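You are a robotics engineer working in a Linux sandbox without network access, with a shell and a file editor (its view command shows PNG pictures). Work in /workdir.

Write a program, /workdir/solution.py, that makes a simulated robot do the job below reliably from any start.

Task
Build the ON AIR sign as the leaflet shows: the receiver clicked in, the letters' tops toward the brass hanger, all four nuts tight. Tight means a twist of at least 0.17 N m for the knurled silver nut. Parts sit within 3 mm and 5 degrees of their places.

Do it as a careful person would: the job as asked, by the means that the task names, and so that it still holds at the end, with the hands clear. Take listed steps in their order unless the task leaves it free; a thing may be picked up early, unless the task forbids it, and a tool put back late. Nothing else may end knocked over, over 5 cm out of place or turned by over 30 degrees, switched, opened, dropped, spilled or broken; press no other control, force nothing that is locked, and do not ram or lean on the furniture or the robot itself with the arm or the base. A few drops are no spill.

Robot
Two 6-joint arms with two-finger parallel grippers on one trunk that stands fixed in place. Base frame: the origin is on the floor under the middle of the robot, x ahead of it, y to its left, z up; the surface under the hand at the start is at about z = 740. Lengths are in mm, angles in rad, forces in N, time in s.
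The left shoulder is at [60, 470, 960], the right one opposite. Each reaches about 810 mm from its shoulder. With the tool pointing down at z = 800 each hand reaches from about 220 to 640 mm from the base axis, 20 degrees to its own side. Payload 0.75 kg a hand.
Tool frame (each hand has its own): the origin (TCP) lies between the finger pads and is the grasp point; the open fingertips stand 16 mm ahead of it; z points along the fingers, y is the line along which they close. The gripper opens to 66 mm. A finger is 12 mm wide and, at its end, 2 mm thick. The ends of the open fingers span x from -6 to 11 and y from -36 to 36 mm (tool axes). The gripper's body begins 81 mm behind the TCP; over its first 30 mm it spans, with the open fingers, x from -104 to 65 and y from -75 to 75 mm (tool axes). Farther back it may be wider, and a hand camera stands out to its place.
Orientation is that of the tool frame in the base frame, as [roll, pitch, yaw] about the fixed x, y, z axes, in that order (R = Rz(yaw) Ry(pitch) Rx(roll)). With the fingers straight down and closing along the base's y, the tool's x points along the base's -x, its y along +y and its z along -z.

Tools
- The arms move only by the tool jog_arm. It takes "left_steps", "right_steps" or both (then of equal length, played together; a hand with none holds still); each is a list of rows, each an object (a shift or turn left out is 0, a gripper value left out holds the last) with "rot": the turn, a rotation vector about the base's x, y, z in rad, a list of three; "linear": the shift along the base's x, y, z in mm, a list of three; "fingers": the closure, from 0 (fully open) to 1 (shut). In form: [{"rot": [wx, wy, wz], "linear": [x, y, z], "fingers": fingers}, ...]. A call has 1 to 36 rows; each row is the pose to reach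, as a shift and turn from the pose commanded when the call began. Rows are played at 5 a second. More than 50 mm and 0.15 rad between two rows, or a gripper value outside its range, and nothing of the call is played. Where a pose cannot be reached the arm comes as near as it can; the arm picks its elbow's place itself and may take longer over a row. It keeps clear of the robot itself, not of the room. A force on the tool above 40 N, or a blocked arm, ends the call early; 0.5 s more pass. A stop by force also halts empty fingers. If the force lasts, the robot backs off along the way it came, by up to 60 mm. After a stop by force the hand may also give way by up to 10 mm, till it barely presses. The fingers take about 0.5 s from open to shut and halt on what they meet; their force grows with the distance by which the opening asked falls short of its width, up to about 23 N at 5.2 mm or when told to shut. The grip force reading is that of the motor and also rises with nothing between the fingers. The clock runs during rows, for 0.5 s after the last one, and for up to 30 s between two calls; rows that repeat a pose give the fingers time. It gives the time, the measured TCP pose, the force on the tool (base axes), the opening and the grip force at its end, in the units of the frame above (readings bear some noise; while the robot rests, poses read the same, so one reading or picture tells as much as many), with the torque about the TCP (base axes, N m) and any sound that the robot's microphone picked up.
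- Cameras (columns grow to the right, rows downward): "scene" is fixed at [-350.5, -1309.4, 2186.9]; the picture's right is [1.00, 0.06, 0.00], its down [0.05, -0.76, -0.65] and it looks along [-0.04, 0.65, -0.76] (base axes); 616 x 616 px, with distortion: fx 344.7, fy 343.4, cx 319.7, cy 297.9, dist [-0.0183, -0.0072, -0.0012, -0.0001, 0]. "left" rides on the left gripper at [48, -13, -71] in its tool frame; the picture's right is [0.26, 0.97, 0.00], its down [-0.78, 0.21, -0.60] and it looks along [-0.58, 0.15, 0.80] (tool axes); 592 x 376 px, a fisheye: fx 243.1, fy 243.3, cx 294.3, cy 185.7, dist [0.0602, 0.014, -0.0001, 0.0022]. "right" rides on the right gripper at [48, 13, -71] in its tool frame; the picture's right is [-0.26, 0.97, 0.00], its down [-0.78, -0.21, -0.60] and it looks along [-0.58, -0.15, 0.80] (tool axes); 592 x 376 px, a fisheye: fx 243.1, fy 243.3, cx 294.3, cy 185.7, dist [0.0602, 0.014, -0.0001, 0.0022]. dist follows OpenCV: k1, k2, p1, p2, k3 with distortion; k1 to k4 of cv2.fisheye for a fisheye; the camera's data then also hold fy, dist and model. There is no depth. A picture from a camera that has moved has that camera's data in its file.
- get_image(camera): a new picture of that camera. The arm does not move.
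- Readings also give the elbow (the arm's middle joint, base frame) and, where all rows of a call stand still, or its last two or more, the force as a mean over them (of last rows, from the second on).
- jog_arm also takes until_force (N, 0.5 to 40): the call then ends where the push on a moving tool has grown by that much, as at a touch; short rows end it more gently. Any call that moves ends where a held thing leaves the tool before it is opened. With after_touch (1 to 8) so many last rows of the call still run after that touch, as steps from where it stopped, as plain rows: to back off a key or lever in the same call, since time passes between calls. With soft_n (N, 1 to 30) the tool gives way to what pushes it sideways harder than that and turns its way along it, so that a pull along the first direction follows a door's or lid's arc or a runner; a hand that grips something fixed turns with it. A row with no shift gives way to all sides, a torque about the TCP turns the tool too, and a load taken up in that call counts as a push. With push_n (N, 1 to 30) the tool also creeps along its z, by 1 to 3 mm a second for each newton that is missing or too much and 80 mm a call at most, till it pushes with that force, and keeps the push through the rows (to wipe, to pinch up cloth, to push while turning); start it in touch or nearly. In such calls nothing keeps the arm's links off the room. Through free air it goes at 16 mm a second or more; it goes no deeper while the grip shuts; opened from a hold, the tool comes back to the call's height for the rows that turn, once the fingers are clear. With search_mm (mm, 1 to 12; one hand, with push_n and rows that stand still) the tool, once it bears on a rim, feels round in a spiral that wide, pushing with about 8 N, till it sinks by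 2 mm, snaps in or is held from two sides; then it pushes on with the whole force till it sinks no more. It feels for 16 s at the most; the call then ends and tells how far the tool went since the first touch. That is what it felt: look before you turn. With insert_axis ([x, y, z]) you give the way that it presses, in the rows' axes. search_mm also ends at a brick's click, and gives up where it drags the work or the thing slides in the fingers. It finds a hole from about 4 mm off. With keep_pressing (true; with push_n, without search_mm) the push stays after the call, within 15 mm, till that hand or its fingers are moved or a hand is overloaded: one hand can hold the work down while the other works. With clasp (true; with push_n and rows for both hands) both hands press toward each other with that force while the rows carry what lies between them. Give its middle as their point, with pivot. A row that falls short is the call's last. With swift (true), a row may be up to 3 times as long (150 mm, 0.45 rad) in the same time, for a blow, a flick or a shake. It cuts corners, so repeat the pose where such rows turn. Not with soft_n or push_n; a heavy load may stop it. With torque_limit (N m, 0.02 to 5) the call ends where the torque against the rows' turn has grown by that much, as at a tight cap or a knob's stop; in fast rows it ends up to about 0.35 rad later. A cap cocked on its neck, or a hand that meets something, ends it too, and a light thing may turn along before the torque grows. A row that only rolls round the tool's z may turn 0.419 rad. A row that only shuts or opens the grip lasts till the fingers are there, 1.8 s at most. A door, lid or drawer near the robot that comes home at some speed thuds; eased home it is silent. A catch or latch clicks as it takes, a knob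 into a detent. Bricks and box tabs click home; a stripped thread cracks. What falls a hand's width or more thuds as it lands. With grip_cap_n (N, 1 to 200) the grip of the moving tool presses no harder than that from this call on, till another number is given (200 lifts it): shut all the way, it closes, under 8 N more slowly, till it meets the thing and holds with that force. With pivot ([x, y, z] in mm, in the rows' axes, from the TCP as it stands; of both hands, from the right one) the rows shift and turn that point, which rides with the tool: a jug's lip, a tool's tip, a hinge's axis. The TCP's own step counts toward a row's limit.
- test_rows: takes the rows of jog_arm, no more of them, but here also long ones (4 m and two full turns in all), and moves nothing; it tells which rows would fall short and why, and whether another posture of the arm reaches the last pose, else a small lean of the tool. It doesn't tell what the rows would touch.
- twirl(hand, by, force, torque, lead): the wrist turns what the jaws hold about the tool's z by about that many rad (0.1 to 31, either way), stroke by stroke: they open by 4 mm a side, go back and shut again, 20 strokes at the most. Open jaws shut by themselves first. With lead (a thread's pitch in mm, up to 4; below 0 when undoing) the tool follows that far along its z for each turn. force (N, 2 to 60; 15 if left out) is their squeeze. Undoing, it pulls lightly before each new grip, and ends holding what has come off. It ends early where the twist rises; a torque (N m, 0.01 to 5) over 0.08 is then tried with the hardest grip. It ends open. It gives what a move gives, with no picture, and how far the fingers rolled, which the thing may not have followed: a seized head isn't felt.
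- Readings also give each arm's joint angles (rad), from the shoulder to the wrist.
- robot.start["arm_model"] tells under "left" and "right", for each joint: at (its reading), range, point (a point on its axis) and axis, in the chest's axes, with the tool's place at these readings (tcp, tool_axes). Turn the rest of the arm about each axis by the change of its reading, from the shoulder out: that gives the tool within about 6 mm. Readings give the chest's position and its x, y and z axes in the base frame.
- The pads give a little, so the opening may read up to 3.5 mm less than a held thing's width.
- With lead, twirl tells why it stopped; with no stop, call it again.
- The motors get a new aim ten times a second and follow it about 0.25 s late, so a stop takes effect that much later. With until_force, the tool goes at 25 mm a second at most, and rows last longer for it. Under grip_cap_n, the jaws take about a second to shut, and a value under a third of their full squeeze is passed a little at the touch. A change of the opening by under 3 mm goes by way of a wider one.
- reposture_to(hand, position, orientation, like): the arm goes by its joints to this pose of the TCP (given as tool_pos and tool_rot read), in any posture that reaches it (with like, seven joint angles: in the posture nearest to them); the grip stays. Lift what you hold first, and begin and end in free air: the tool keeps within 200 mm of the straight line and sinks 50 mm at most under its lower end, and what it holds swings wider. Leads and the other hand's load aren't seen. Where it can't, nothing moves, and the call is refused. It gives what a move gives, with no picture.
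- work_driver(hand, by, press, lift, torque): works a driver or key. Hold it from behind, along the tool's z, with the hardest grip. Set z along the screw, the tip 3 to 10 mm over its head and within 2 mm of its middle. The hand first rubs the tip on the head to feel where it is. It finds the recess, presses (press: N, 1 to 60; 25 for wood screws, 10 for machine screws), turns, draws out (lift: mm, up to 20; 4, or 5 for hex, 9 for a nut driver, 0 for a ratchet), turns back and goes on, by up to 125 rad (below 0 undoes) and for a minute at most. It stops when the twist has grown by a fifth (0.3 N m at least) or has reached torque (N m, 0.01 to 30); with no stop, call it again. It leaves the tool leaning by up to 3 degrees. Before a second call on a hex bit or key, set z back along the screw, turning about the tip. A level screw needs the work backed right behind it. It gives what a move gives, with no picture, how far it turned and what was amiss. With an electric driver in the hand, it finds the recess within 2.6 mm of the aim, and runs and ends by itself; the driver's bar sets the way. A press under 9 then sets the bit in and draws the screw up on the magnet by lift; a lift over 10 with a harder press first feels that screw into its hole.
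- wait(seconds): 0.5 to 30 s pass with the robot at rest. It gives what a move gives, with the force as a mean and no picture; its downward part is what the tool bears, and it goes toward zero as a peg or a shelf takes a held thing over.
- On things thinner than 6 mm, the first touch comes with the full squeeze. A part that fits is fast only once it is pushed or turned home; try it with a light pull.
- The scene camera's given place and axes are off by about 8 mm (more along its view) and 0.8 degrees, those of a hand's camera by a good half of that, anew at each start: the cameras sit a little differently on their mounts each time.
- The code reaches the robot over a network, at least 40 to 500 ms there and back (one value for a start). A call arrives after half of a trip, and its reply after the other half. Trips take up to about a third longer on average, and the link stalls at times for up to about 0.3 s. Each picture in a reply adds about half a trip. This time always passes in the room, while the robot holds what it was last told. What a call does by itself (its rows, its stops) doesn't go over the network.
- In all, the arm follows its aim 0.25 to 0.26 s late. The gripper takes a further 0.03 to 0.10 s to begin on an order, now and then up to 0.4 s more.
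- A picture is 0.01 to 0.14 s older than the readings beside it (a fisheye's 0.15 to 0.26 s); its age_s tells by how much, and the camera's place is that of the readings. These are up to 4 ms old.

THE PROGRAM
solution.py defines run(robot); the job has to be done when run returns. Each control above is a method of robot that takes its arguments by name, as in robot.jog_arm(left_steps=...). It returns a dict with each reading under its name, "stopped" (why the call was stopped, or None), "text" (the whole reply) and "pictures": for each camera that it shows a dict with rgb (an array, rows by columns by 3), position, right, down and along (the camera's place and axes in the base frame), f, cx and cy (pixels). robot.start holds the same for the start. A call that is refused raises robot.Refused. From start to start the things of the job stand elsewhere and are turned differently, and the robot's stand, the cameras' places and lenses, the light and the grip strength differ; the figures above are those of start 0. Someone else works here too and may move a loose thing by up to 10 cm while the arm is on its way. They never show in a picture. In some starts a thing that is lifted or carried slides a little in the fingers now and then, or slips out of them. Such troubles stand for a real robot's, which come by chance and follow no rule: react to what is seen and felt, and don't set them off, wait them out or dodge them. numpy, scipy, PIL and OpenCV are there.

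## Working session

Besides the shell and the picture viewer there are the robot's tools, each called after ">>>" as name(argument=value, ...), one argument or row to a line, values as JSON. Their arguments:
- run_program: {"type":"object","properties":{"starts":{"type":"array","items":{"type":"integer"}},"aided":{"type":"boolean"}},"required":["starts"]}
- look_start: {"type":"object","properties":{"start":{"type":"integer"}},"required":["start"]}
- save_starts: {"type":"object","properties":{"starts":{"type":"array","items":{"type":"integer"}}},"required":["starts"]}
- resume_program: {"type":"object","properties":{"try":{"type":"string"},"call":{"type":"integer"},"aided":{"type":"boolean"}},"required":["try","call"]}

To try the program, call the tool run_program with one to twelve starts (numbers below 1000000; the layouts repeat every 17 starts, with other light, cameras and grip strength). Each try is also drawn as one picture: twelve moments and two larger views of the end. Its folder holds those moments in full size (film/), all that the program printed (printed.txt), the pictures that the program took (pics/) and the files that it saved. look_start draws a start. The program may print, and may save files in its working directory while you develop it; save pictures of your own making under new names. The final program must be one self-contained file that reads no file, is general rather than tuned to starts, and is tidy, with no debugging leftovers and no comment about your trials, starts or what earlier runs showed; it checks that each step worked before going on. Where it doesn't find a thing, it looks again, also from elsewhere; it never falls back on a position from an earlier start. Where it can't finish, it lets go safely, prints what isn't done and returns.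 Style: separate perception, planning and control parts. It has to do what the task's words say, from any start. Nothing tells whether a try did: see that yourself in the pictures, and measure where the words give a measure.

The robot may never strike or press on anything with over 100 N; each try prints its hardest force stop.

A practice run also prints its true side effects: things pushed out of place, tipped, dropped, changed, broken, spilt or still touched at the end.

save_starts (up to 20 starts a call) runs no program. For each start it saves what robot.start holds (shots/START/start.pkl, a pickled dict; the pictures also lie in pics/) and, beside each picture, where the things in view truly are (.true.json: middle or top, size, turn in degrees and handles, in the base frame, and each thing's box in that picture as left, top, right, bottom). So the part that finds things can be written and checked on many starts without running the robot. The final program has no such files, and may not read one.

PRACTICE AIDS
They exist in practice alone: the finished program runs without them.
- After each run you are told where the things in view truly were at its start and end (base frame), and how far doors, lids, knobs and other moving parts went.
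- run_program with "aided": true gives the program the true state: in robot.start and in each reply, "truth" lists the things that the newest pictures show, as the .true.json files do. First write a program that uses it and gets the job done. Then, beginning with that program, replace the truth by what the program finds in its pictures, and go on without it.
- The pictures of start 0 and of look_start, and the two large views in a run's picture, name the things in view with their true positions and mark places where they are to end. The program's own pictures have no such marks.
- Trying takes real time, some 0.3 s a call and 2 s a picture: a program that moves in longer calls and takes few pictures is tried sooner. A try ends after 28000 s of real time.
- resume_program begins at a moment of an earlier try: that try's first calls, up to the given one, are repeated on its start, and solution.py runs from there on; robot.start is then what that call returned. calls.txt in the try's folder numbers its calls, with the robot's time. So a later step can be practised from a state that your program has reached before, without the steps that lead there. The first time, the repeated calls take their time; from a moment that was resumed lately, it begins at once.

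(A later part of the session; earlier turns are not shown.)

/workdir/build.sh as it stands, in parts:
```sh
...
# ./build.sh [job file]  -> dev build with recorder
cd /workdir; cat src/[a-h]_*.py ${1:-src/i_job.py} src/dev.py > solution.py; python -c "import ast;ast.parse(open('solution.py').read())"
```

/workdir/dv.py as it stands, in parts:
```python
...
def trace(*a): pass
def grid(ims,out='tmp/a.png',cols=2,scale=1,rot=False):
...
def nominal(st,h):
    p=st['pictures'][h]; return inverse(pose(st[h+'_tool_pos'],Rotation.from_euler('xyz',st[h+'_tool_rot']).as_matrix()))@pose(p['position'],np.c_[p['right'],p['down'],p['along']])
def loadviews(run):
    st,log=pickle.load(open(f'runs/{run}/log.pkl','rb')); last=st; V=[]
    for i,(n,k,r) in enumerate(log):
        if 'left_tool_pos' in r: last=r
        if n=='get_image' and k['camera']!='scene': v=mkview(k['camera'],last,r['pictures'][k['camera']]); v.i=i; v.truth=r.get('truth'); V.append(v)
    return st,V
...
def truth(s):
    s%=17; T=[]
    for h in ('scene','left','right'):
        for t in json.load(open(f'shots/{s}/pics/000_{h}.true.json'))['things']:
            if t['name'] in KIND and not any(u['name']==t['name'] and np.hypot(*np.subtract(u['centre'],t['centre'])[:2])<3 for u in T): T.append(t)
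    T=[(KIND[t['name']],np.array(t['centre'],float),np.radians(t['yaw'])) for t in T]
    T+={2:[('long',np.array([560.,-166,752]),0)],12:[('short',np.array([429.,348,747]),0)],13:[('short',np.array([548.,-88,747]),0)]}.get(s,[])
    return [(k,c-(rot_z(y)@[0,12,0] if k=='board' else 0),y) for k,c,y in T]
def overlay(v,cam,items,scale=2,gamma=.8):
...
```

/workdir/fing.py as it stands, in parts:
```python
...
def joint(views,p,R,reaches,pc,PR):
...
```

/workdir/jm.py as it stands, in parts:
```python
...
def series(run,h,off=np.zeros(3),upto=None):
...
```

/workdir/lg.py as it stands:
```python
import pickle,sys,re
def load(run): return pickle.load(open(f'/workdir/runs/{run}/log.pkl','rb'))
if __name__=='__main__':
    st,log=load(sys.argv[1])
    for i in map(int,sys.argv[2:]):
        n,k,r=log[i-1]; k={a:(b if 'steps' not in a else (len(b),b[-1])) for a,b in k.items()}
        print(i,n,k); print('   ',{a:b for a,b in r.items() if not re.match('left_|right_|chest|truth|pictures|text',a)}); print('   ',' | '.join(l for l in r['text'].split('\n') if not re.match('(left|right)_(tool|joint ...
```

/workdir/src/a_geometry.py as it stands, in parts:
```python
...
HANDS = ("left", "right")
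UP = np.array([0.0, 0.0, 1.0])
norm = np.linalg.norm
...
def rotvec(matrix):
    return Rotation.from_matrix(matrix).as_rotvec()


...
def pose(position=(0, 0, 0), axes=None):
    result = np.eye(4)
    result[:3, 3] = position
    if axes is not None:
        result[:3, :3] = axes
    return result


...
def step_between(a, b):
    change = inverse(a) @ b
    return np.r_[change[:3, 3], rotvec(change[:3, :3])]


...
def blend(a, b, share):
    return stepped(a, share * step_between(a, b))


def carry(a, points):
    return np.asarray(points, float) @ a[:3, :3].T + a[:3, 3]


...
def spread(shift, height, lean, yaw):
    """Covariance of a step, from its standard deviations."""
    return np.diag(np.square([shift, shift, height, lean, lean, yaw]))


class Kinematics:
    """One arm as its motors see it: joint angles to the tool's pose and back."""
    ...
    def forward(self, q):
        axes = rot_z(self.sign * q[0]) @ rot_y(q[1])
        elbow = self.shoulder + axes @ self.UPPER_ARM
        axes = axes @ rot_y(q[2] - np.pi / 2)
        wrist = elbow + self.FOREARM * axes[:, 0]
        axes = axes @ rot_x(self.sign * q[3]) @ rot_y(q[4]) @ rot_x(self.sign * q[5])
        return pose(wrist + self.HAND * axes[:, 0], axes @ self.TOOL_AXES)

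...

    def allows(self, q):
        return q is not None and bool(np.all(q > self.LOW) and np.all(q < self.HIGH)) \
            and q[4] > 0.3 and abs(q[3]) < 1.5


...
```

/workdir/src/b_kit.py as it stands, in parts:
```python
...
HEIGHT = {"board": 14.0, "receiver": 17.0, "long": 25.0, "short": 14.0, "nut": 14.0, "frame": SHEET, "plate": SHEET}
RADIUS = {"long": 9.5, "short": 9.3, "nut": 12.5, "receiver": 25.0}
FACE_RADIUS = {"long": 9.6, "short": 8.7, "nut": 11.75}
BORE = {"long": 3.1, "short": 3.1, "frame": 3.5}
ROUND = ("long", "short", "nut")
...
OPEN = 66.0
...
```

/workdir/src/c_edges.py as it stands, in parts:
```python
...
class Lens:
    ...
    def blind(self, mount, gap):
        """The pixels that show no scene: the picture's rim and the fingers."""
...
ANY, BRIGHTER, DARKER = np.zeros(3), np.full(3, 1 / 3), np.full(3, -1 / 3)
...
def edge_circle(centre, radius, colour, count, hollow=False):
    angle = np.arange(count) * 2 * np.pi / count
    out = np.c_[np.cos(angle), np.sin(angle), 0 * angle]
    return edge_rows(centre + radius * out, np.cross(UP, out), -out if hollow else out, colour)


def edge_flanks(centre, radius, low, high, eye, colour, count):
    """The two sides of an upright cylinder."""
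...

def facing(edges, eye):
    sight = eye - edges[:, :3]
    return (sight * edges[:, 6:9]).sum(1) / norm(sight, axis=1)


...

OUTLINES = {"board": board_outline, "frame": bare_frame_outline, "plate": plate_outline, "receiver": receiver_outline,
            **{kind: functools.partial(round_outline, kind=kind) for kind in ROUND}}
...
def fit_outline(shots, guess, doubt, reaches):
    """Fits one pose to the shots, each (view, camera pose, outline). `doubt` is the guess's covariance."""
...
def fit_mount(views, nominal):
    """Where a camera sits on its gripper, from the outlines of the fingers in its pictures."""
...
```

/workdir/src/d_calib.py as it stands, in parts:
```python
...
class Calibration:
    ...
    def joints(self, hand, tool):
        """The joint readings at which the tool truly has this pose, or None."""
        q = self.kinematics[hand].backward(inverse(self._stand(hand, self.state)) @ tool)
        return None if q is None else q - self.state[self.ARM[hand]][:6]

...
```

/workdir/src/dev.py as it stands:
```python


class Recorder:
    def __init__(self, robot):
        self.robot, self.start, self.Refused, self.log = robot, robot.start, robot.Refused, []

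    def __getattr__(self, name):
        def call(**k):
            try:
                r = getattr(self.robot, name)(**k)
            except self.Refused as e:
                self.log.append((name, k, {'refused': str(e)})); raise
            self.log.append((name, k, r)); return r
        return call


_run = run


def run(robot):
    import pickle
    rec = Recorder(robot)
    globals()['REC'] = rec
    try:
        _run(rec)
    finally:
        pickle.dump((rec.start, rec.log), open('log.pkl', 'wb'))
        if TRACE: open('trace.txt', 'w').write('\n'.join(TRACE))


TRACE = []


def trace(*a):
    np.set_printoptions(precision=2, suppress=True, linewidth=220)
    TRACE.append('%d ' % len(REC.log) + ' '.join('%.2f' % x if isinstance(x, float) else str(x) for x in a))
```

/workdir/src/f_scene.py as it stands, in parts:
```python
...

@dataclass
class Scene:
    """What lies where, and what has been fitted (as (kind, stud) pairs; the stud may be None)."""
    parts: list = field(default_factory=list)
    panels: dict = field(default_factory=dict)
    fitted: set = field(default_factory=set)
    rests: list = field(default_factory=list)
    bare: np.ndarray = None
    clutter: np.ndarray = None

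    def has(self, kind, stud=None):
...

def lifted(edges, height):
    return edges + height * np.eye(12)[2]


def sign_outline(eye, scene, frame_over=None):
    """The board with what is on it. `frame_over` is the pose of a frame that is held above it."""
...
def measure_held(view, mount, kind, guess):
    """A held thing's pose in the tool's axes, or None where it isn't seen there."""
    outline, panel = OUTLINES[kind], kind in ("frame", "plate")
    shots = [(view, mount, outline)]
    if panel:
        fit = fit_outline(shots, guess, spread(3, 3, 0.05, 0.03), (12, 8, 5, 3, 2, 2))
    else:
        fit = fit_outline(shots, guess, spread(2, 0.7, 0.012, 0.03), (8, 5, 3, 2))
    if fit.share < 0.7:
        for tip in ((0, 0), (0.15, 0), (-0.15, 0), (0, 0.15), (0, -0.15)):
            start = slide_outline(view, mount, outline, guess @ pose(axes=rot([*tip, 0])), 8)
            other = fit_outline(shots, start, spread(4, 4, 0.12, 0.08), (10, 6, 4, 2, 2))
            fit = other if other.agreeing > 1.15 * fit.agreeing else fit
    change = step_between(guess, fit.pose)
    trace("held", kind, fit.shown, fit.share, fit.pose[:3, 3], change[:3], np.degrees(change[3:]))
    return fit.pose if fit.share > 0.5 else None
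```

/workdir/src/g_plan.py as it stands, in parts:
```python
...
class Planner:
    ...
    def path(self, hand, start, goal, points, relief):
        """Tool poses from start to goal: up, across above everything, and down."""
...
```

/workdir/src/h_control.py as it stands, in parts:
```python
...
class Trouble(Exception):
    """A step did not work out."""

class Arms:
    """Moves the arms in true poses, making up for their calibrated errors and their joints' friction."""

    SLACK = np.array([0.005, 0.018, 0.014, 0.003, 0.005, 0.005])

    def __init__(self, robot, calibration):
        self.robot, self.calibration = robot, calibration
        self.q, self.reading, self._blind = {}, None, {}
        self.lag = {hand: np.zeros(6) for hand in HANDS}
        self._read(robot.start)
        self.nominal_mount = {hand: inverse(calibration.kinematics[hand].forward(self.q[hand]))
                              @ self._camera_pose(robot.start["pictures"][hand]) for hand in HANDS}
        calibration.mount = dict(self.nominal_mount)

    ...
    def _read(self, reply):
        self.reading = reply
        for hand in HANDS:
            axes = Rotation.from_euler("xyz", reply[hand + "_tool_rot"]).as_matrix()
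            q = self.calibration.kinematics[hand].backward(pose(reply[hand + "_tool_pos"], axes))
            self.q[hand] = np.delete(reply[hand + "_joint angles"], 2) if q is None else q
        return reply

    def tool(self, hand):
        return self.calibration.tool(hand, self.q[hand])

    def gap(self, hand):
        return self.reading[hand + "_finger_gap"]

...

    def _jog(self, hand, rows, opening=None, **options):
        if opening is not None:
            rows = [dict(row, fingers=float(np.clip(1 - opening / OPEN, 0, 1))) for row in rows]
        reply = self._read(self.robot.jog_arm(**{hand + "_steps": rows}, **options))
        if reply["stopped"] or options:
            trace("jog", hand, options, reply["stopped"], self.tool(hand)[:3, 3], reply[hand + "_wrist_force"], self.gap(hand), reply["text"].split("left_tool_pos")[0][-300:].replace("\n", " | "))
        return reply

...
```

View /workdir/tmp/a.png

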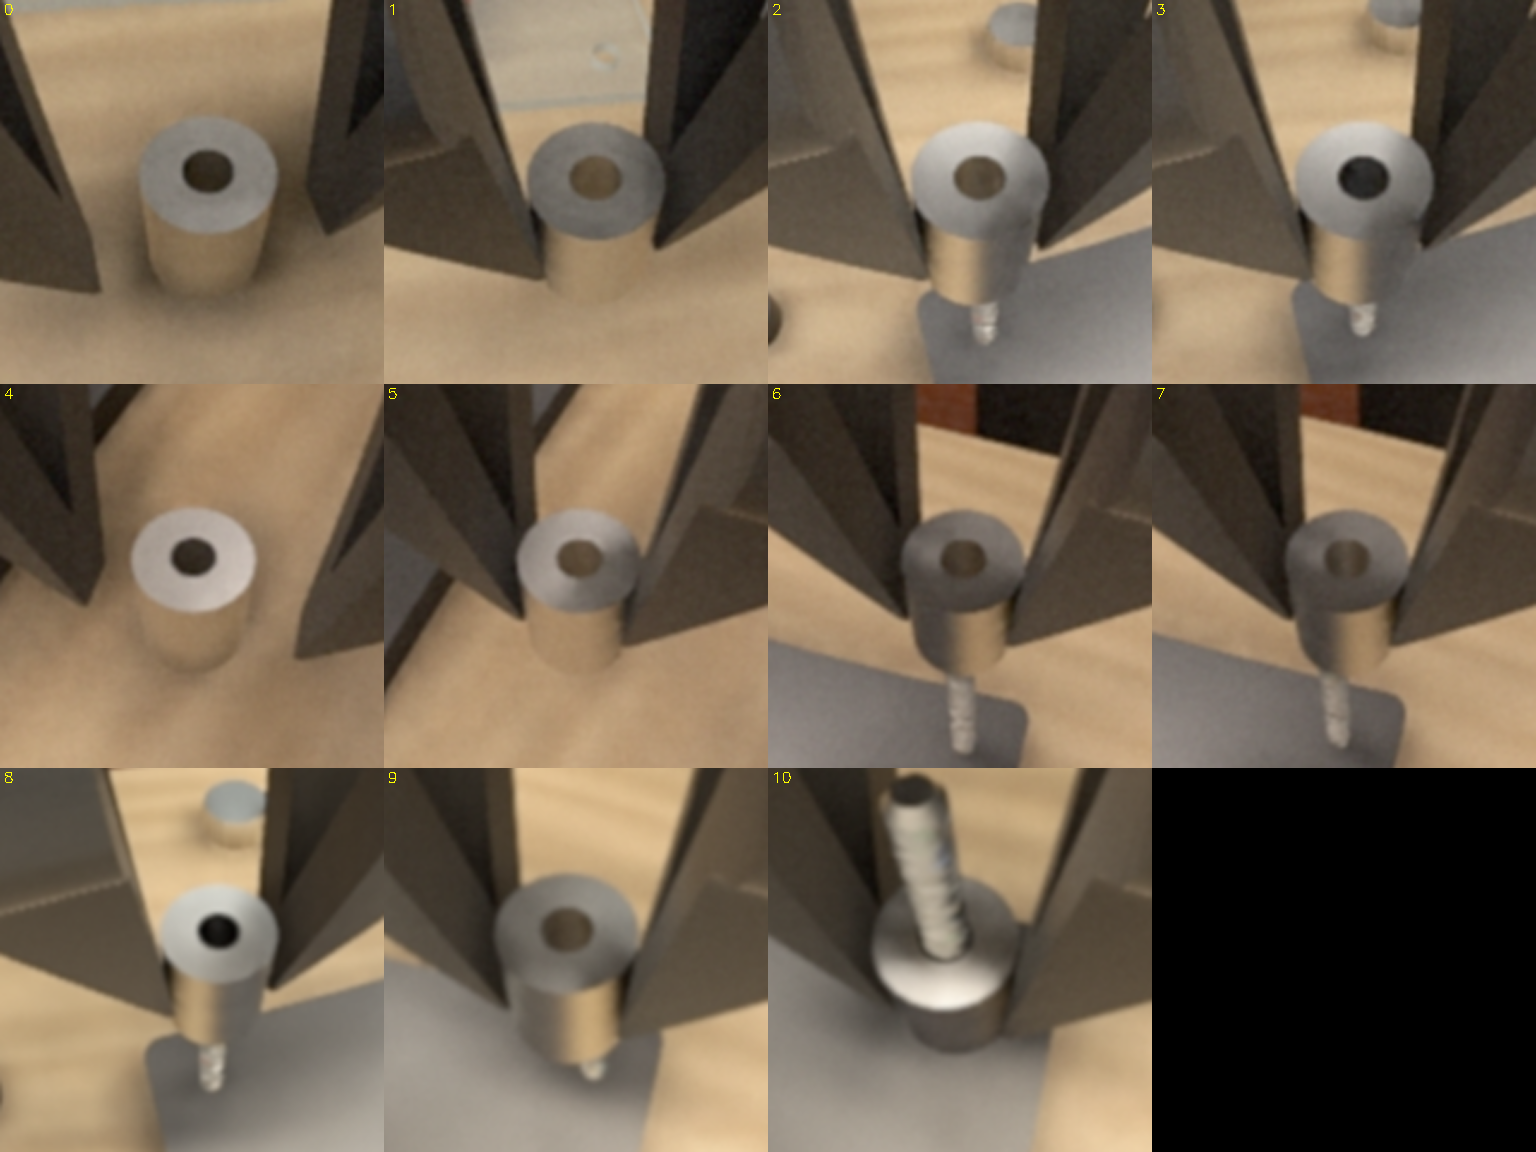

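```bash
cd /workdir && cat > t9.py <<'E'
from jm import *
from scipy.optimize import least_squares
runs=[(r,h) for r in [x.split('/')[1] for x in sorted(glob.glob('runs/00[456]_*'))] for h in HANDS]
data=[]
for r,h in runs:
    S=series(r,h); S1=[series(r,h,np.eye(3)[a]) for a in range(3)]
    if len(S)<8: continue
    for n,(i,qs,q,tau,t) in enumerate(S):
        d=np.zeros(6)
        for j in range(6):
            back=qs[-1,j]-qs[::-1,j]; k=np.nonzero(np.abs(back)>(.05 if j in(1,2) else .025))[0]
            if len(k) and np.all(back[:k[0]]*np.sign(back[k[0]])>=-1e-4): d[j]=np.sign(back[k[0]])
        data.append((r,h,q,qs[-1]-q,np.array([s[n][1][-1]-qs[-1] for s in S1]),d,len(qs)))
pickle.dump(data,open('tmp/jd.pkl','wb'))
keys=sorted({d[:2] for d in data}); print(len(data),len(keys))
def feats(h,q):
    K=Kinematics(h); T=K.forward(q); w=T[:3,3]-199.7*T[:3,2]-K.shoulder; r=np.hypot(*w[:2])/500; f=np.cos(q[1]+q[2]-np.pi/2)
    return [0,r-1,f-1,0,0,0]
rows=[];y=[];meta=[]
for r,h,q,e,dC,d,n in data:
    F=feats(h,q)
    for j in range(6):
        if d[j]==0: continue
        x=np.zeros(24+3*len(keys)); x[4*j:4*j+4]=[1,F[j],d[j],d[j]*F[j]]; k=keys.index((r,h)); x[24+3*k:27+3*k]=-dC[:,j]*1000; rows.append(x); y.append(e[j]*1000); meta.append((j,k))
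A=np.array(rows); y=np.array(y); meta=np.array(meta)
p=np.linalg.solve(A.T@A+1e-3*np.eye(A.shape[1]),A.T@y); res=y-A@p
print(p[:24].reshape(6,4)); print([round(res[meta[:,0]==j].std(),1) for j in range(6)])
for k,key in enumerate(keys): print(key,p[24+3*k:27+3*k],'mean',np.array([res[(meta[:,0]==j)&(meta[:,1]==k)].mean() for j in range(6)]),'fric',np.array([(res*A[:,4*j+2])[(meta[:,0]==j)&(meta[:,1]==k)].mean() for j in range(6)]))
E
python t9.py 2>/dev/null
```

```text
627 30
[[  0.03   0.     2.9    0.  ]
 [-20.26 -25.6   12.87  13.89]
 [-15.08 -27.63   6.71  -6.62]
 [ -0.94   0.     1.97   0.  ]
 [  3.76   0.     1.45   0.  ]
 [  4.84   0.     4.84   0.  ]]
[np.float64(3.1), np.float64(2.9), np.float64(4.8), np.float64(2.8), np.float64(4.2), np.float64(4.1)]
('004_start10', 'right') [ 1.75  0.39 10.3 ] mean [-1.02 -2.39 -0.13 -2.09 -0.06  0.69] fric [ 0.6   0.91 -0.13  0.84  1.29 -0.49]
('004_start6', 'right') [0.55 1.19 7.32] mean [ 1.31 -3.03 -3.12  1.81 -0.05 -0.98] fric [-1.33  0.85 -2.63  0.03  0.89 -0.44]
('005_start0', 'left') [ 0.74 -0.92 11.16] mean [ 0.97  0.88  0.05 -2.15  0.25  1.01] fric [-0.5  -0.8  -3.88 -2.08 -2.78 -1.21]
('005_start0', 'right') [0.14 1.61 8.64] mean [-0.83  0.17 -0.73  0.98 -0.09  0.42] fric [-3.47  0.64  2.76  1.36  1.08 -0.46]
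('005_start1', 'left') [ 0.67 -1.02  9.53] mean [ 0.16 -0.48  0.79  0.55 -0.11 -1.  ] fric [1.35 0.55 1.31 0.19 1.26 0.33]
('005_start1', 'right') [0.99 0.06 7.78] mean [-1.22  0.25  0.11  0.72  0.1   2.  ] fric [ 0.07  0.5   0.2  -0.11 -0.12 -0.46]
('005_start11', 'left') [ 1.62 -0.77 11.54] mean [-1.33  0.44 -0.32 -1.55 -0.04  2.85] fric [-2.44 -0.07 -0.3   1.19 -2.89 -1.01]
('005_start11', 'right') [0.66 0.84 8.54] mean [ 0.27 -0.14  0.37  0.74 -0.24 -0.05] fric [-0.02  0.13  0.07 -0.78  0.72 -1.06]
('005_start12', 'left') [ 1.05 -1.05  9.28] mean [ 0.46  0.06 -1.05 -1.35 -0.08  1.4 ] fric [ 0.7  -2.37 -3.11 -0.97 -2.42  1.03]
('005_start12', 'right') [1.95 2.48 8.92] mean [-0.09  0.22 -1.07  1.59 -0.73 -0.19] fric [-1.41  0.17  0.73  0.17  0.32 -0.44]
('005_start13', 'left') [ 0.7   1.03 11.03] mean [-0.34 -1.41 -1.11 -0.16 -1.18  1.79] fric [-1.08 -0.59 -0.62 -0.24  0.03  1.29]
('005_start13', 'right') [1.35 1.61 8.29] mean [ 0.48  0.11  0.32  0.54  0.12 -1.82] fric [ 1.12  0.15  0.66 -0.07  0.52  1.96]
('005_start15', 'left') [-0.24  0.79  9.71] mean [-0.88 -0.23 -1.56 -0.7  -0.73 -0.93] fric [ 2.8  -0.1   3.61 -0.66  0.05  2.26]
('005_start15', 'right') [-0.44 -1.38  7.85] mean [-0.04 -1.2   0.88  0.68 -0.23 -1.36] fric [ 1.63 -1.29  1.79 -2.18  3.65  1.9 ]
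('005_start2', 'left') [ 0.77 -1.42 10.18] mean [ 0.14 -0.    1.09  0.51  0.39 -0.4 ] fric [ 1.25  0.13 -1.46 -0.29  0.45 -1.41]
('005_start2', 'right') [0.63 1.57 9.15] mean [ 1.81  0.03 -0.74  2.5  -0.1   0.06] fric [-0.04 -1.87 -1.3   1.45 -0.56  1.3 ]
('005_start4', 'left') [ 0.98  0.77 10.42] mean [-0.62  0.18 -0.16 -2.12  0.19  1.44] fric [-0.74 -0.49 -1.89 -0.02 -1.13 -0.64]
('005_start4', 'right') [1.98 1.55 8.19] mean [ 0.91 -0.44  0.45  0.72 -0.17  0.26] fric [-0.02 -0.15  0.73  0.51  1.45  0.83]
('005_start5', 'left') [ 0.43 -0.34  9.19] mean [ 0.16  0.5   1.19 -0.14  0.83 -0.63] fric [-0.91 -0.16  0.38  0.03 -0.44  0.17]
('005_start5', 'right') [ 1.11 -0.2   8.59] mean [-0.62 -0.19 -1.19 -1.   -0.35 -0.14] fric [-0.3  -0.56 -0.9  -0.79 -1.48 -1.61]
('005_start7', 'left') [-0.63 -0.57  8.03] mean [ 0.7   0.58  0.62 -0.7   0.38 -0.78] fric [ 0.13  1.06  0.49 -0.13 -1.01  1.75]
('005_start7', 'right') [ 1.54 -1.58  9.37] mean [-2.06 -0.27 -0.47 -2.44 -0.33  2.49] fric [ 0.56 -2.08 -4.49 -0.89 -0.72  0.9 ]
('005_start8', 'left') [ 0.18 -1.12  8.54] mean [-0.18 -0.03  0.61 -0.13 -0.1  -0.86] fric [ 0.12  0.77  1.06  0.58 -0.67 -1.46]
('005_start8', 'right') [0.34 0.64 8.78] mean [ 0.67  0.03  0.64  0.98  0.45 -1.04] fric [-1.82 -0.85  0.72 -1.72 -0.12 -3.02]
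('005_start9', 'left') [ 0.71 -0.1   9.7 ] mean [-0.61  0.09  0.24 -0.05 -0.03  0.75] fric [ 0.07  1.9   0.5  -0.41 -0.36  0.5 ]
('005_start9', 'right') [1.32 1.42 8.63] mean [ 0.28 -0.33 -0.52  0.19 -0.11 -0.67] fric [ 0.44  0.64 -0.23 -0.16  0.42  2.08]
('006_start23', 'left') [ 1.17 -0.59 10.54] mean [-0.94  1.29  1.07 -1.77  1.43  0.76] fric [ 0.98 -0.63  0.24  1.86  0.5   0.47]
('006_start23', 'right') [0.53 0.99 7.29] mean [ 0.61 -0.25 -0.07  1.77 -0.59 -1.27] fric [ 0.13  1.4   2.06  0.42  0.06 -1.3 ]
('006_start6', 'left') [ 0.57 -0.86 11.64] mean [ 0.85  0.69 -0.08  0.08 -0.24 -0.23] fric [ 1.46  0.92  0.69  0.03 -0.2   0.18]
('006_start6', 'right') [1.   0.56 7.4 ] mean [-0.09 -0.12  0.76  2.78  0.88 -2.08] fric [ 1.32  1.38 -0.21 -0.66 -2.16 -0.25]
```

View /workdir/tmp/lay.png

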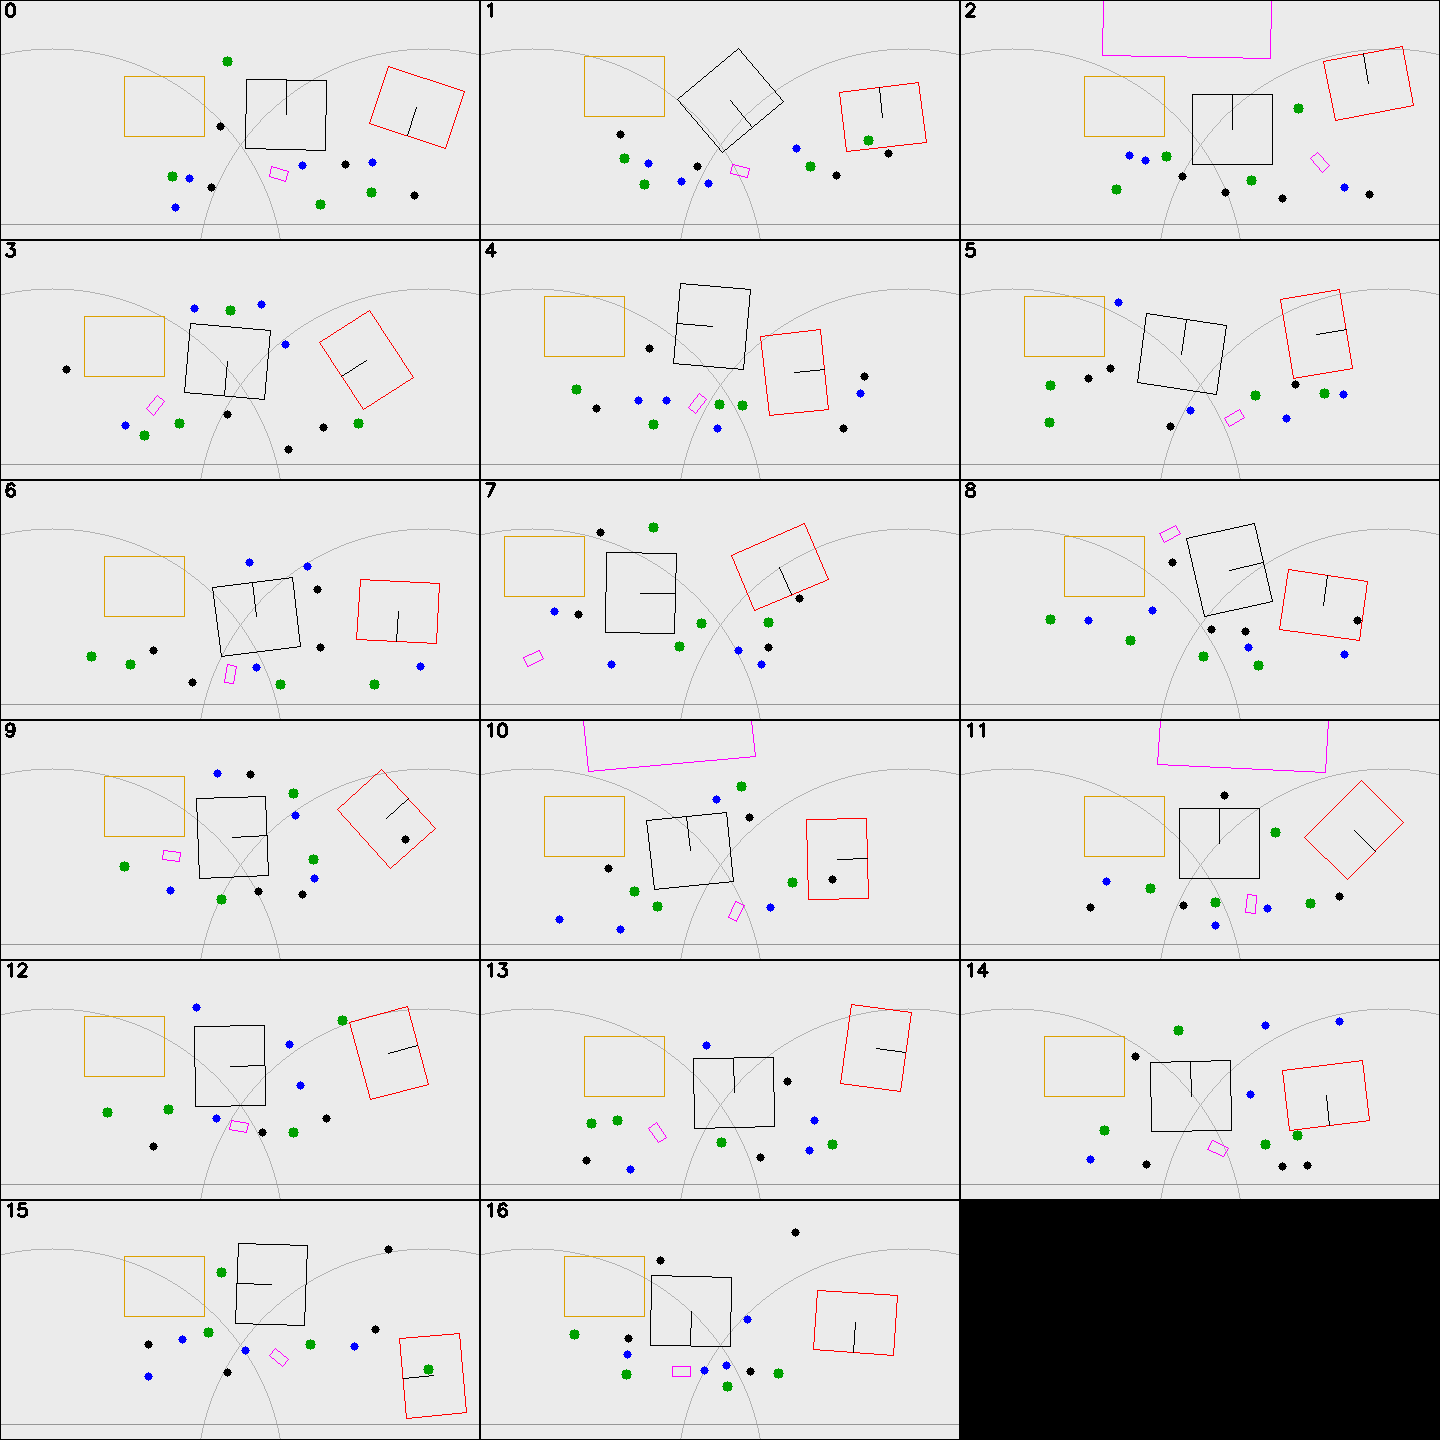

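```bash
cd /workdir && cat lay.py; cat > t10.py <<'E'
from dv import *
for s in range(17):
    T=truth(s); g={k:(c,y) for k,c,y in T}
    print(s,' '.join('%s (%d,%d,%d) %d'%(k,*g[k][0],np.degrees(g[k][1])) for k in ('board','frame','plate','receiver')))
E
python t10.py
```

```text
import pickle,numpy as np,cv2,json
from kin import *
ims=[]
for s in range(17):
    T=json.load(open(f'shots/{s}/pics/000_scene.true.json'))['things']
    for h in ('left','right'):
        for t in json.load(open(f'shots/{s}/pics/000_{h}.true.json'))['things']:
            if not any(u['name']==t['name'] and np.hypot(*np.subtract(u['centre'],t['centre'])[:2])<3 for u in T): T.append(t)
    k=.4; im=np.full((int(600*k),int(1200*k),3),235,np.uint8); P=lambda p:(int((600-p[1])*k),int((760-p[0])*k))
    for y in (470,-470): cv2.circle(im,P((60,y)),int(580*k),(180,180,180),1)
    cv2.line(im,P((200,600)),P((200,-600)),(150,150,150),1)
    for t in T:
        c=np.array(t['centre'][:2]); n=t['name']; R=rz(np.radians(t['yaw']))[:2,:2]
        if 'spacer' in n or 'nut' in n: cv2.circle(im,P(c),int(t['size'][0]*k/2+.5),(255,0,0) if 'long' in n else (0,0,0) if 'short' in n else (0,160,0),-1)
        else:
            a,b=t['size'][0]/2,t['size'][1]/2
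            cv2.polylines(im,[np.array([P(c+R@[x*a,y*b]) for x,y in((-1,-1),(1,-1),(1,1),(-1,1))])],True,(0,0,0) if 'board' in n else (0,160,220) if 'frame' in n else (0,0,255) if 'plate' in n else (255,0,255),1)
            if 'board' in n or 'plate' in n: cv2.line(im,P(c),P(c+R@[0,b]),(0,0,0),1)
        if 'board' in n:
            o=c-R@[0,12]; d=lambda p:min(np.hypot(p[0]-60,p[1]-y) for y in(470,-470))
            print(s,len(T),o.round(),t['yaw'],'socket',round(d(o+R@[0,-18])),'studs',sorted(round(d(o+R@[x*84,y*59])) for x in(-1,1) for y in(-1,1)),'far parts',sorted(round(d(u['centre'])) for u in T[3:])[-3:],[ (round(np.hypot(u['centre'][0]-60,u['centre'][1]+470)),u['tilt']) for u in T if 'plate' in u['name']])
    cv2.putText(im,str(s),(4,16),0,.6,(0,0,0),2); cv2.rectangle(im,(0,0),(479,239),(0,0,0),1); ims.append(im)
ims.append(ims[0]*0)
cv2.imwrite('tmp/lay.png',np.vstack([np.hstack(ims[i:i+3]) for i in range(0,18,3)]))
0 board (461,-114,774) -91 frame (495,190,757) -90 plate (492,-442,759) 72 receiver (325,-97,748) -106
1 board (518,-18,774) 130 frame (545,240,757) -90 plate (467,-407,759) -83 receiver (333,-50,748) -103
2 board (425,-80,774) -90 frame (495,190,757) -90 plate (552,-422,761) -79 receiver (354,-300,748) 41
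3 board (468,30,774) 85 frame (495,290,757) -90 plate (460,-316,762) 33 receiver (347,211,748) -40
4 board (541,8,774) -5 frame (545,340,757) -90 plate (428,-187,759) -174 receiver (352,56,748) 141
5 board (463,47,774) -98 frame (545,340,757) -90 plate (525,-291,759) -171 receiver (315,-86,748) 119
6 board (406,-43,774) -83 frame (495,240,757) -90 plate (432,-396,759) 87 receiver (274,24,748) -11
7 board (477,209,774) 179 frame (545,440,757) -90 plate (542,-149,762) 113 receiver (314,466,748) 116
8 board (532,-62,774) -167 frame (545,240,757) -90 plate (447,-309,762) -98 receiver (626,75,748) -61
9 board (466,30,774) -178 frame (545,240,757) -90 plate (513,-366,762) -138 receiver (420,171,748) -96
10 board (421,72,774) -84 frame (495,340,757) -90 plate (412,-294,760) -179 receiver (281,-41,748) -26
11 board (439,-49,774) -90 frame (495,190,757) -90 plate (485,-386,762) 135 receiver (300,-128,748) -4
12 board (494,36,774) -179 frame (545,290,757) -90 plate (527,-372,757) -165 receiver (344,2,748) -101
13 board (416,-35,774) -89 frame (495,240,757) -90 plate (540,-390,759) 172 receiver (328,156,748) 33
14 board (407,21,774) -89 frame (495,290,757) -90 plate (421,-315,762) 97 receiver (288,-45,748) -115
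15 board (548,-90,774) -2 frame (545,190,757) -90 plate (321,-483,761) 5 receiver (366,-98,748) 49
16 board (493,71,774) 89 frame (545,290,757) -90 plate (453,-338,759) 86 receiver (331,97,748) -90
```

```bash
cd /workdir && python - <<'E'
import re
s=open('src/a_geometry.py').read()
s=s.replace('''    def allows(self, q):''','''    def slopes(self, q, point):
        """How a point on the tool shifts, and the tool turns about the vertical, with each joint."""
        here = self.forward(q)
        moved = [self.forward(q + 1e-5 * unit) for unit in np.eye(6)]
        return np.array([np.r_[carry(there, point) - carry(here, point), rotvec(there[:3, :3] @ here[:3, :3].T)[2]]
                         for there in moved]).T / 1e-5

    def allows(self, q):''')
open('src/a_geometry.py','w').write(s)

s=open('src/h_control.py').read()
a=s.index('    def _jog(')
s=s[:a]+'''    def _sag(self, hand, q):
        """How far the joints' commands lie from their readings by gravity, and by friction on top of that."""
        kinematics = self.calibration.kinematics[hand]
        reach = norm((carry(kinematics.forward(q), -kinematics.HAND * UP) - kinematics.shoulder)[:2]) / 500
        return (np.array([0.0, 0.005 - 0.0256 * reach, -0.013, -0.001, 0.004, 0.005]),
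                np.array([0.0035, 0.0139 * reach - 0.001, 0.0075, 0.0025, 0.0025, 0.0048]))

    def _jog(self, hand, rows, opening=None, **options):
        if opening is not None:
            rows = [dict(row, fingers=float(np.clip(1 - opening / OPEN, 0, 1))) for row in rows]
        reply = self._read(self.robot.jog_arm(**{hand + "_steps": rows}, **options))
        if reply["stopped"] or "push_n" in options:
            self.lag[hand] = -self._sag(hand, self.q[hand])[0]
        if reply["stopped"] or options or "ound" in reply["text"]:
            trace("jog", hand, options, self.tool(hand)[:3, 3], reply[hand + "_wrist_force"], self.gap(hand), said(reply))
        return reply

    def _play(self, hand, aims, opening=None, trust=0.5, **options):
        """Aims the joints at these readings, a row each. `trust`: the share of a miss that is taken for lag."""
        kinematics = self.calibration.kinematics[hand]
        origin = kinematics.forward(self.q[hand] + self._sag(hand, self.q[hand])[0] + self.lag[hand])
        commands = [kinematics.forward(q + self._sag(hand, q)[0]) for q in aims]
        rows = [{"linear": (command[:3, 3] - origin[:3, 3]).tolist(),
                 "rot": rotvec(command[:3, :3] @ origin[:3, :3].T).tolist()} for command in commands]
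        reply = self._jog(hand, rows, opening, **options)
        if not reply["stopped"]:
            self.lag[hand] = trust * np.clip(aims[-1] - self.q[hand], -0.06, 0.06)
        return reply

    def _through(self, hand, targets, opening=None, trust=0.5, **options):
        """Leads each joint by its friction while it moves, and leaves it unloaded at the end."""
        aims, previous, lead = [], self.q[hand], np.zeros(6)
        for q in targets:
            moving = np.abs(q - previous) > 0.0007
            lead = np.where(moving, np.sign(q - previous), lead)
            previous = np.where(moving, q, previous)
            aims.append(q + lead * self._sag(hand, q)[1])
        aims += [aims[-1], aims[-1], targets[-1]]
        while aims:
            count = 30 if len(aims) > 36 else 36
            batch, aims = aims[:count], aims[count:]
            reply = self._play(hand, batch, opening, 1.0 if aims else trust, **options)
            if reply["stopped"]:
                break
        return reply

    def follow(self, hand, path, pace=36.0, opening=None, **options):
        """Moves along these tool poses, `pace` mm a row at the most. Gives the last reply."""
        lengths = [max(norm(step[:3]), norm(step[3:]) * 320, 1e-6) for step in map(step_between, path, path[1:])]
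        marks = np.r_[0, np.cumsum(lengths)]
        count = int(np.ceil(marks[-1] / pace))
        strides = np.r_[0.35, 0.8, np.ones(count - 2), 0.8, 0.35, 0.1] if count > 2 else np.ones(count)
        targets = []
        for mark in np.cumsum(strides) / strides.sum() * marks[-1]:
            i = min(np.searchsorted(marks, mark) - 1, len(lengths) - 1)
            targets.append(self.calibration.joints(hand, blend(path[i], path[i + 1], (mark - marks[i]) / lengths[i])))
        if any(q is None for q in targets):
            raise Trouble("a pose was out of reach")
        reply = self._through(hand, targets, opening, **options)
        trace("moved", hand, path[-1][:3, 3], "by", float(marks[-1]), "miss", self.tool(hand)[:3, 3] - path[-1][:3, 3], np.degrees(step_between(path[-1], self.tool(hand))[3:]))
        return reply

    def move(self, hand, goal, pace=20.0, **options):
        return self.follow(hand, [self.tool(hand), goal], pace, **options)

    def _corrections(self, hand, goal, point, slack):
        """The joint changes that bring a point on the tool to its place; joints that are near enough rest."""
        q, aim = self.q[hand], self.calibration.joints(hand, goal)
        if aim is None:
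            raise Trouble("a pose was out of reach")
        slopes = self.calibration.kinematics[hand].slopes(q, point)
        change = np.where(np.abs(aim - q) > slack.lean, aim - q, 0.0)
        free = [0, 1, 2, 5]
        change[free] = 0
        miss = np.r_[carry(goal, point) - carry(self.tool(hand), point), rotvec(goal[:3, :3] @ self.tool(hand)[:3, :3].T)[2]]
        change[free] = np.linalg.solve(slopes[:, free], miss - slopes @ change)
        if abs(change[5]) < slack.yaw:
            change[5] = 0
            change[:3] = np.linalg.solve(slopes[:3, :3], miss[:3] - slopes[:3, 3:] @ change[3:])
        dip = slopes[:3, 1] / norm(slopes[:3, 1])
        if abs(change[0]) * norm(slopes[:3, 0]) < slack.shift:
            change[0] = 0
        if abs(change[2]) * norm(np.cross(slopes[:3, 2], dip)) < slack.shift:
            change[2] = 0
        change[1] = (miss[2] - np.delete(slopes[2] * change, 1).sum()) / slopes[2, 1]
        if abs(change[1] * slopes[2, 1]) < slack.height:
            change[1] = 0
        return change

    def settle(self, hand, goal, slack, point=(0, 0, 0), tries=6):
        """Nudges the joints one by one till the tool is there. Gives the number of nudges."""
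        for nudges in range(tries):
            change, before = self._corrections(hand, goal, point, slack), self.q[hand]
            if not change.any():
                return nudges
            resting, lag = change == 0, self.lag[hand]
            self._through(hand, [before + change * share + resting * 0 for share in (0.6, 1.0)])
            trace("nudge", 1000 * change, 1000 * (self.q[hand] - before), carry(self.tool(hand), point) - carry(goal, point))
        return tries

    def dip_line(self, hand, point):
        """The way that a point on the tool goes for each mm that the shoulder alone lowers it."""
        slope = self.calibration.kinematics[hand].slopes(self.q[hand], point)[:3, 1]
        return slope / -slope[2]

    def dip(self, hand, depth, point):
        """Lowers the tool by the shoulder joint alone, which keeps it to its line within a fraction of a mm."""
        slope = self.calibration.kinematics[hand].slopes(self.q[hand], point)[2, 1]
        change = -depth / slope * np.eye(6)[1]
        self._through(hand, [self.q[hand] + share * change for share in np.linspace(0.1, 1, 5)], trust=1.0)

    def set_opening(self, hand, opening, **options):
        return self._jog(hand, [{}] * 3, opening, **options)

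    def press(self, hand, force, rows=3, **options):
        """Presses along the fingers with this force."""
        return self._jog(hand, [{}] * rows, push_n=force, **options)

    def twirl(self, hand, **options):
        reply = self._read(self.robot.twirl(hand=hand, **options))
        self.lag[hand] = np.zeros(6)
        trace("twirl", options, self.tool(hand)[:3, 3], said(reply))
        return reply

'''
s=s.replace(" + resting * 0","").replace("            resting, lag = change == 0, self.lag[hand]\n","")
s=s.replace('''    SLACK = np.array([0.005, 0.018, 0.014, 0.003, 0.005, 0.005])

''','')
s=s.replace('''class Arms:''','''@dataclass
class Slack:
    """How far a tool may be from its goal."""
    shift: float
    height: float
    lean: float
    yaw: float


class Arms:''')
open('src/h_control.py','w').write(s)

s=open('src/c_edges.py').read()
s=s.replace('''OUTLINES = {''','''def held_round_outline(eye, kind):
    """Between the fingers a part's faces mirror all sorts of things, so any change of colour counts."""
    top, origin = edge_circle(np.zeros(3), FACE_RADIUS[kind], ANY, 36), np.zeros(2)
    foot = lifted(edge_circle(np.zeros(3), FACE_RADIUS[kind], ANY, 24), -HEIGHT[kind])
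    edges = [top, foot[facing(foot, eye) > 0.1], edge_flanks(origin, RADIUS[kind], 2 - HEIGHT[kind], -3, eye, ANY, 6)]
    if kind != "nut":
        edges.append(edge_circle(np.zeros(3), BORE[kind], ANY, 14, hollow=True))
    return np.vstack(edges)


OUTLINES = {''')
s=s.replace('''def facing(''','''def lifted(edges, height):
    return edges + height * np.eye(12)[2]


def facing(''')
open('src/c_edges.py','w').write(s)
s=open('src/f_scene.py').read()
s=s.replace('''def lifted(edges, height):
    return edges + height * np.eye(12)[2]


''','')
s=s.replace('''    outline, panel = OUTLINES[kind], kind in ("frame", "plate")
''','''    outline = functools.partial(held_round_outline, kind=kind) if kind in ROUND else OUTLINES[kind]
    panel = kind in ("frame", "plate")
''')
open('src/f_scene.py','w').write(s)
s=open('src/dev.py').read()
s+='''

def said(r):
    import re
    return ' | '.join(l for l in r['text'].split('\\n') if not re.match('(left|right)[_ ]|chest|t: ', l))
'''
open('src/dev.py','w').write(s)
E
cat > t11.py <<'E'
from dv import *
def mounts(run):
    st,V=loadviews(run); M={}
    for h in HANDS: M[h]=fit_mount([v for v in V[:20] if v.hand==h],nominal(st,h))[0]
    for v in V: v.blind=v.lens.blind(M[v.hand],v.gap) if v.i>42 else None
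    return V,M
if __name__=='__main__':
  ims=[]
  for run,ids in (('006_start6',[92,94,98,110,129,131,139,150]),('006_start23',[99,103,111,136,139,155])):
    V,M=mounts(run)
    for v in V:
        if v.i+1 in ids:
            g=pose([3,0,0.5],np.diag([-1.,1,-1])); o=functools.partial(held_round_outline,kind='long')
            f=fit_outline([(v,M[v.hand],o)],g,spread(2,1.5,.012,.03),(8,5,3,2,2))
            print(run,v.i+1,v.hand,f.shown,round(f.share,2),f.pose[:3,3],np.degrees(step_between(g,f.pose)[3:]),np.sqrt(np.diag(np.linalg.inv(f.firmness[:3,:3]))))
            ims.append(overlay(v,M[v.hand],[(o,f.pose)],3)[300:690,690:1080])
  grid(ims,cols=4,rot=True)
E
python t11.py
```

```text
006_start6 92 right 45 0.58 [ 2.52 -0.23  0.72] [ 0.02  0.32 -0.  ] [0.16 0.07 0.26]
006_start6 94 right 44 0.59 [ 2.46 -0.21  0.76] [-0.1   0.12 -0.  ] [0.15 0.07 0.25]
006_start6 98 right 44 0.61 [ 2.54 -0.21  0.64] [-0.08  0.09 -0.  ] [0.15 0.07 0.25]
006_start6 110 right 44 0.61 [ 2.57 -0.18  0.57] [-0.09  0.01  0.  ] [0.14 0.06 0.23]
006_start6 129 left 43 0.67 [2.88 0.11 2.13] [ 0.09 -0.   -0.  ] [0.21 0.09 0.35]
006_start6 131 left 43 0.65 [2.58 0.26 2.7 ] [-0.12  0.15  0.  ] [0.16 0.07 0.27]
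006_start6 139 left 43 0.6 [2.64 0.25 2.59] [ 0.03 -0.04 -0.  ] [0.18 0.07 0.29]
006_start6 150 left 43 0.6 [2.69 0.25 2.58] [ 0.01 -0.09 -0.  ] [0.18 0.07 0.29]
006_start23 99 right 45 0.78 [ 3.35 -0.31  1.58] [ 0.41 -0.07  0.  ] [0.23 0.1  0.35]
006_start23 103 right 43 0.84 [ 3.49 -0.23  1.41] [ 0.31 -0.03  0.  ] [0.22 0.11 0.36]
006_start23 111 right 44 0.7 [3.32 0.14 1.35] [-0.22  0.25  0.  ] [0.21 0.11 0.37]
006_start23 136 left 43 0.63 [ 2.78  0.27 -0.3 ] [ 0.14  0.19 -0.  ] [0.13 0.06 0.21]
006_start23 139 left 43 0.51 [ 2.77  0.26 -0.21] [0.01 0.05 0.  ] [0.18 0.07 0.27]
006_start23 155 left 43 0.6 [ 3.05  0.27 -0.66] [-0.34  0.3   0.  ] [0.19 0.06 0.27]
```

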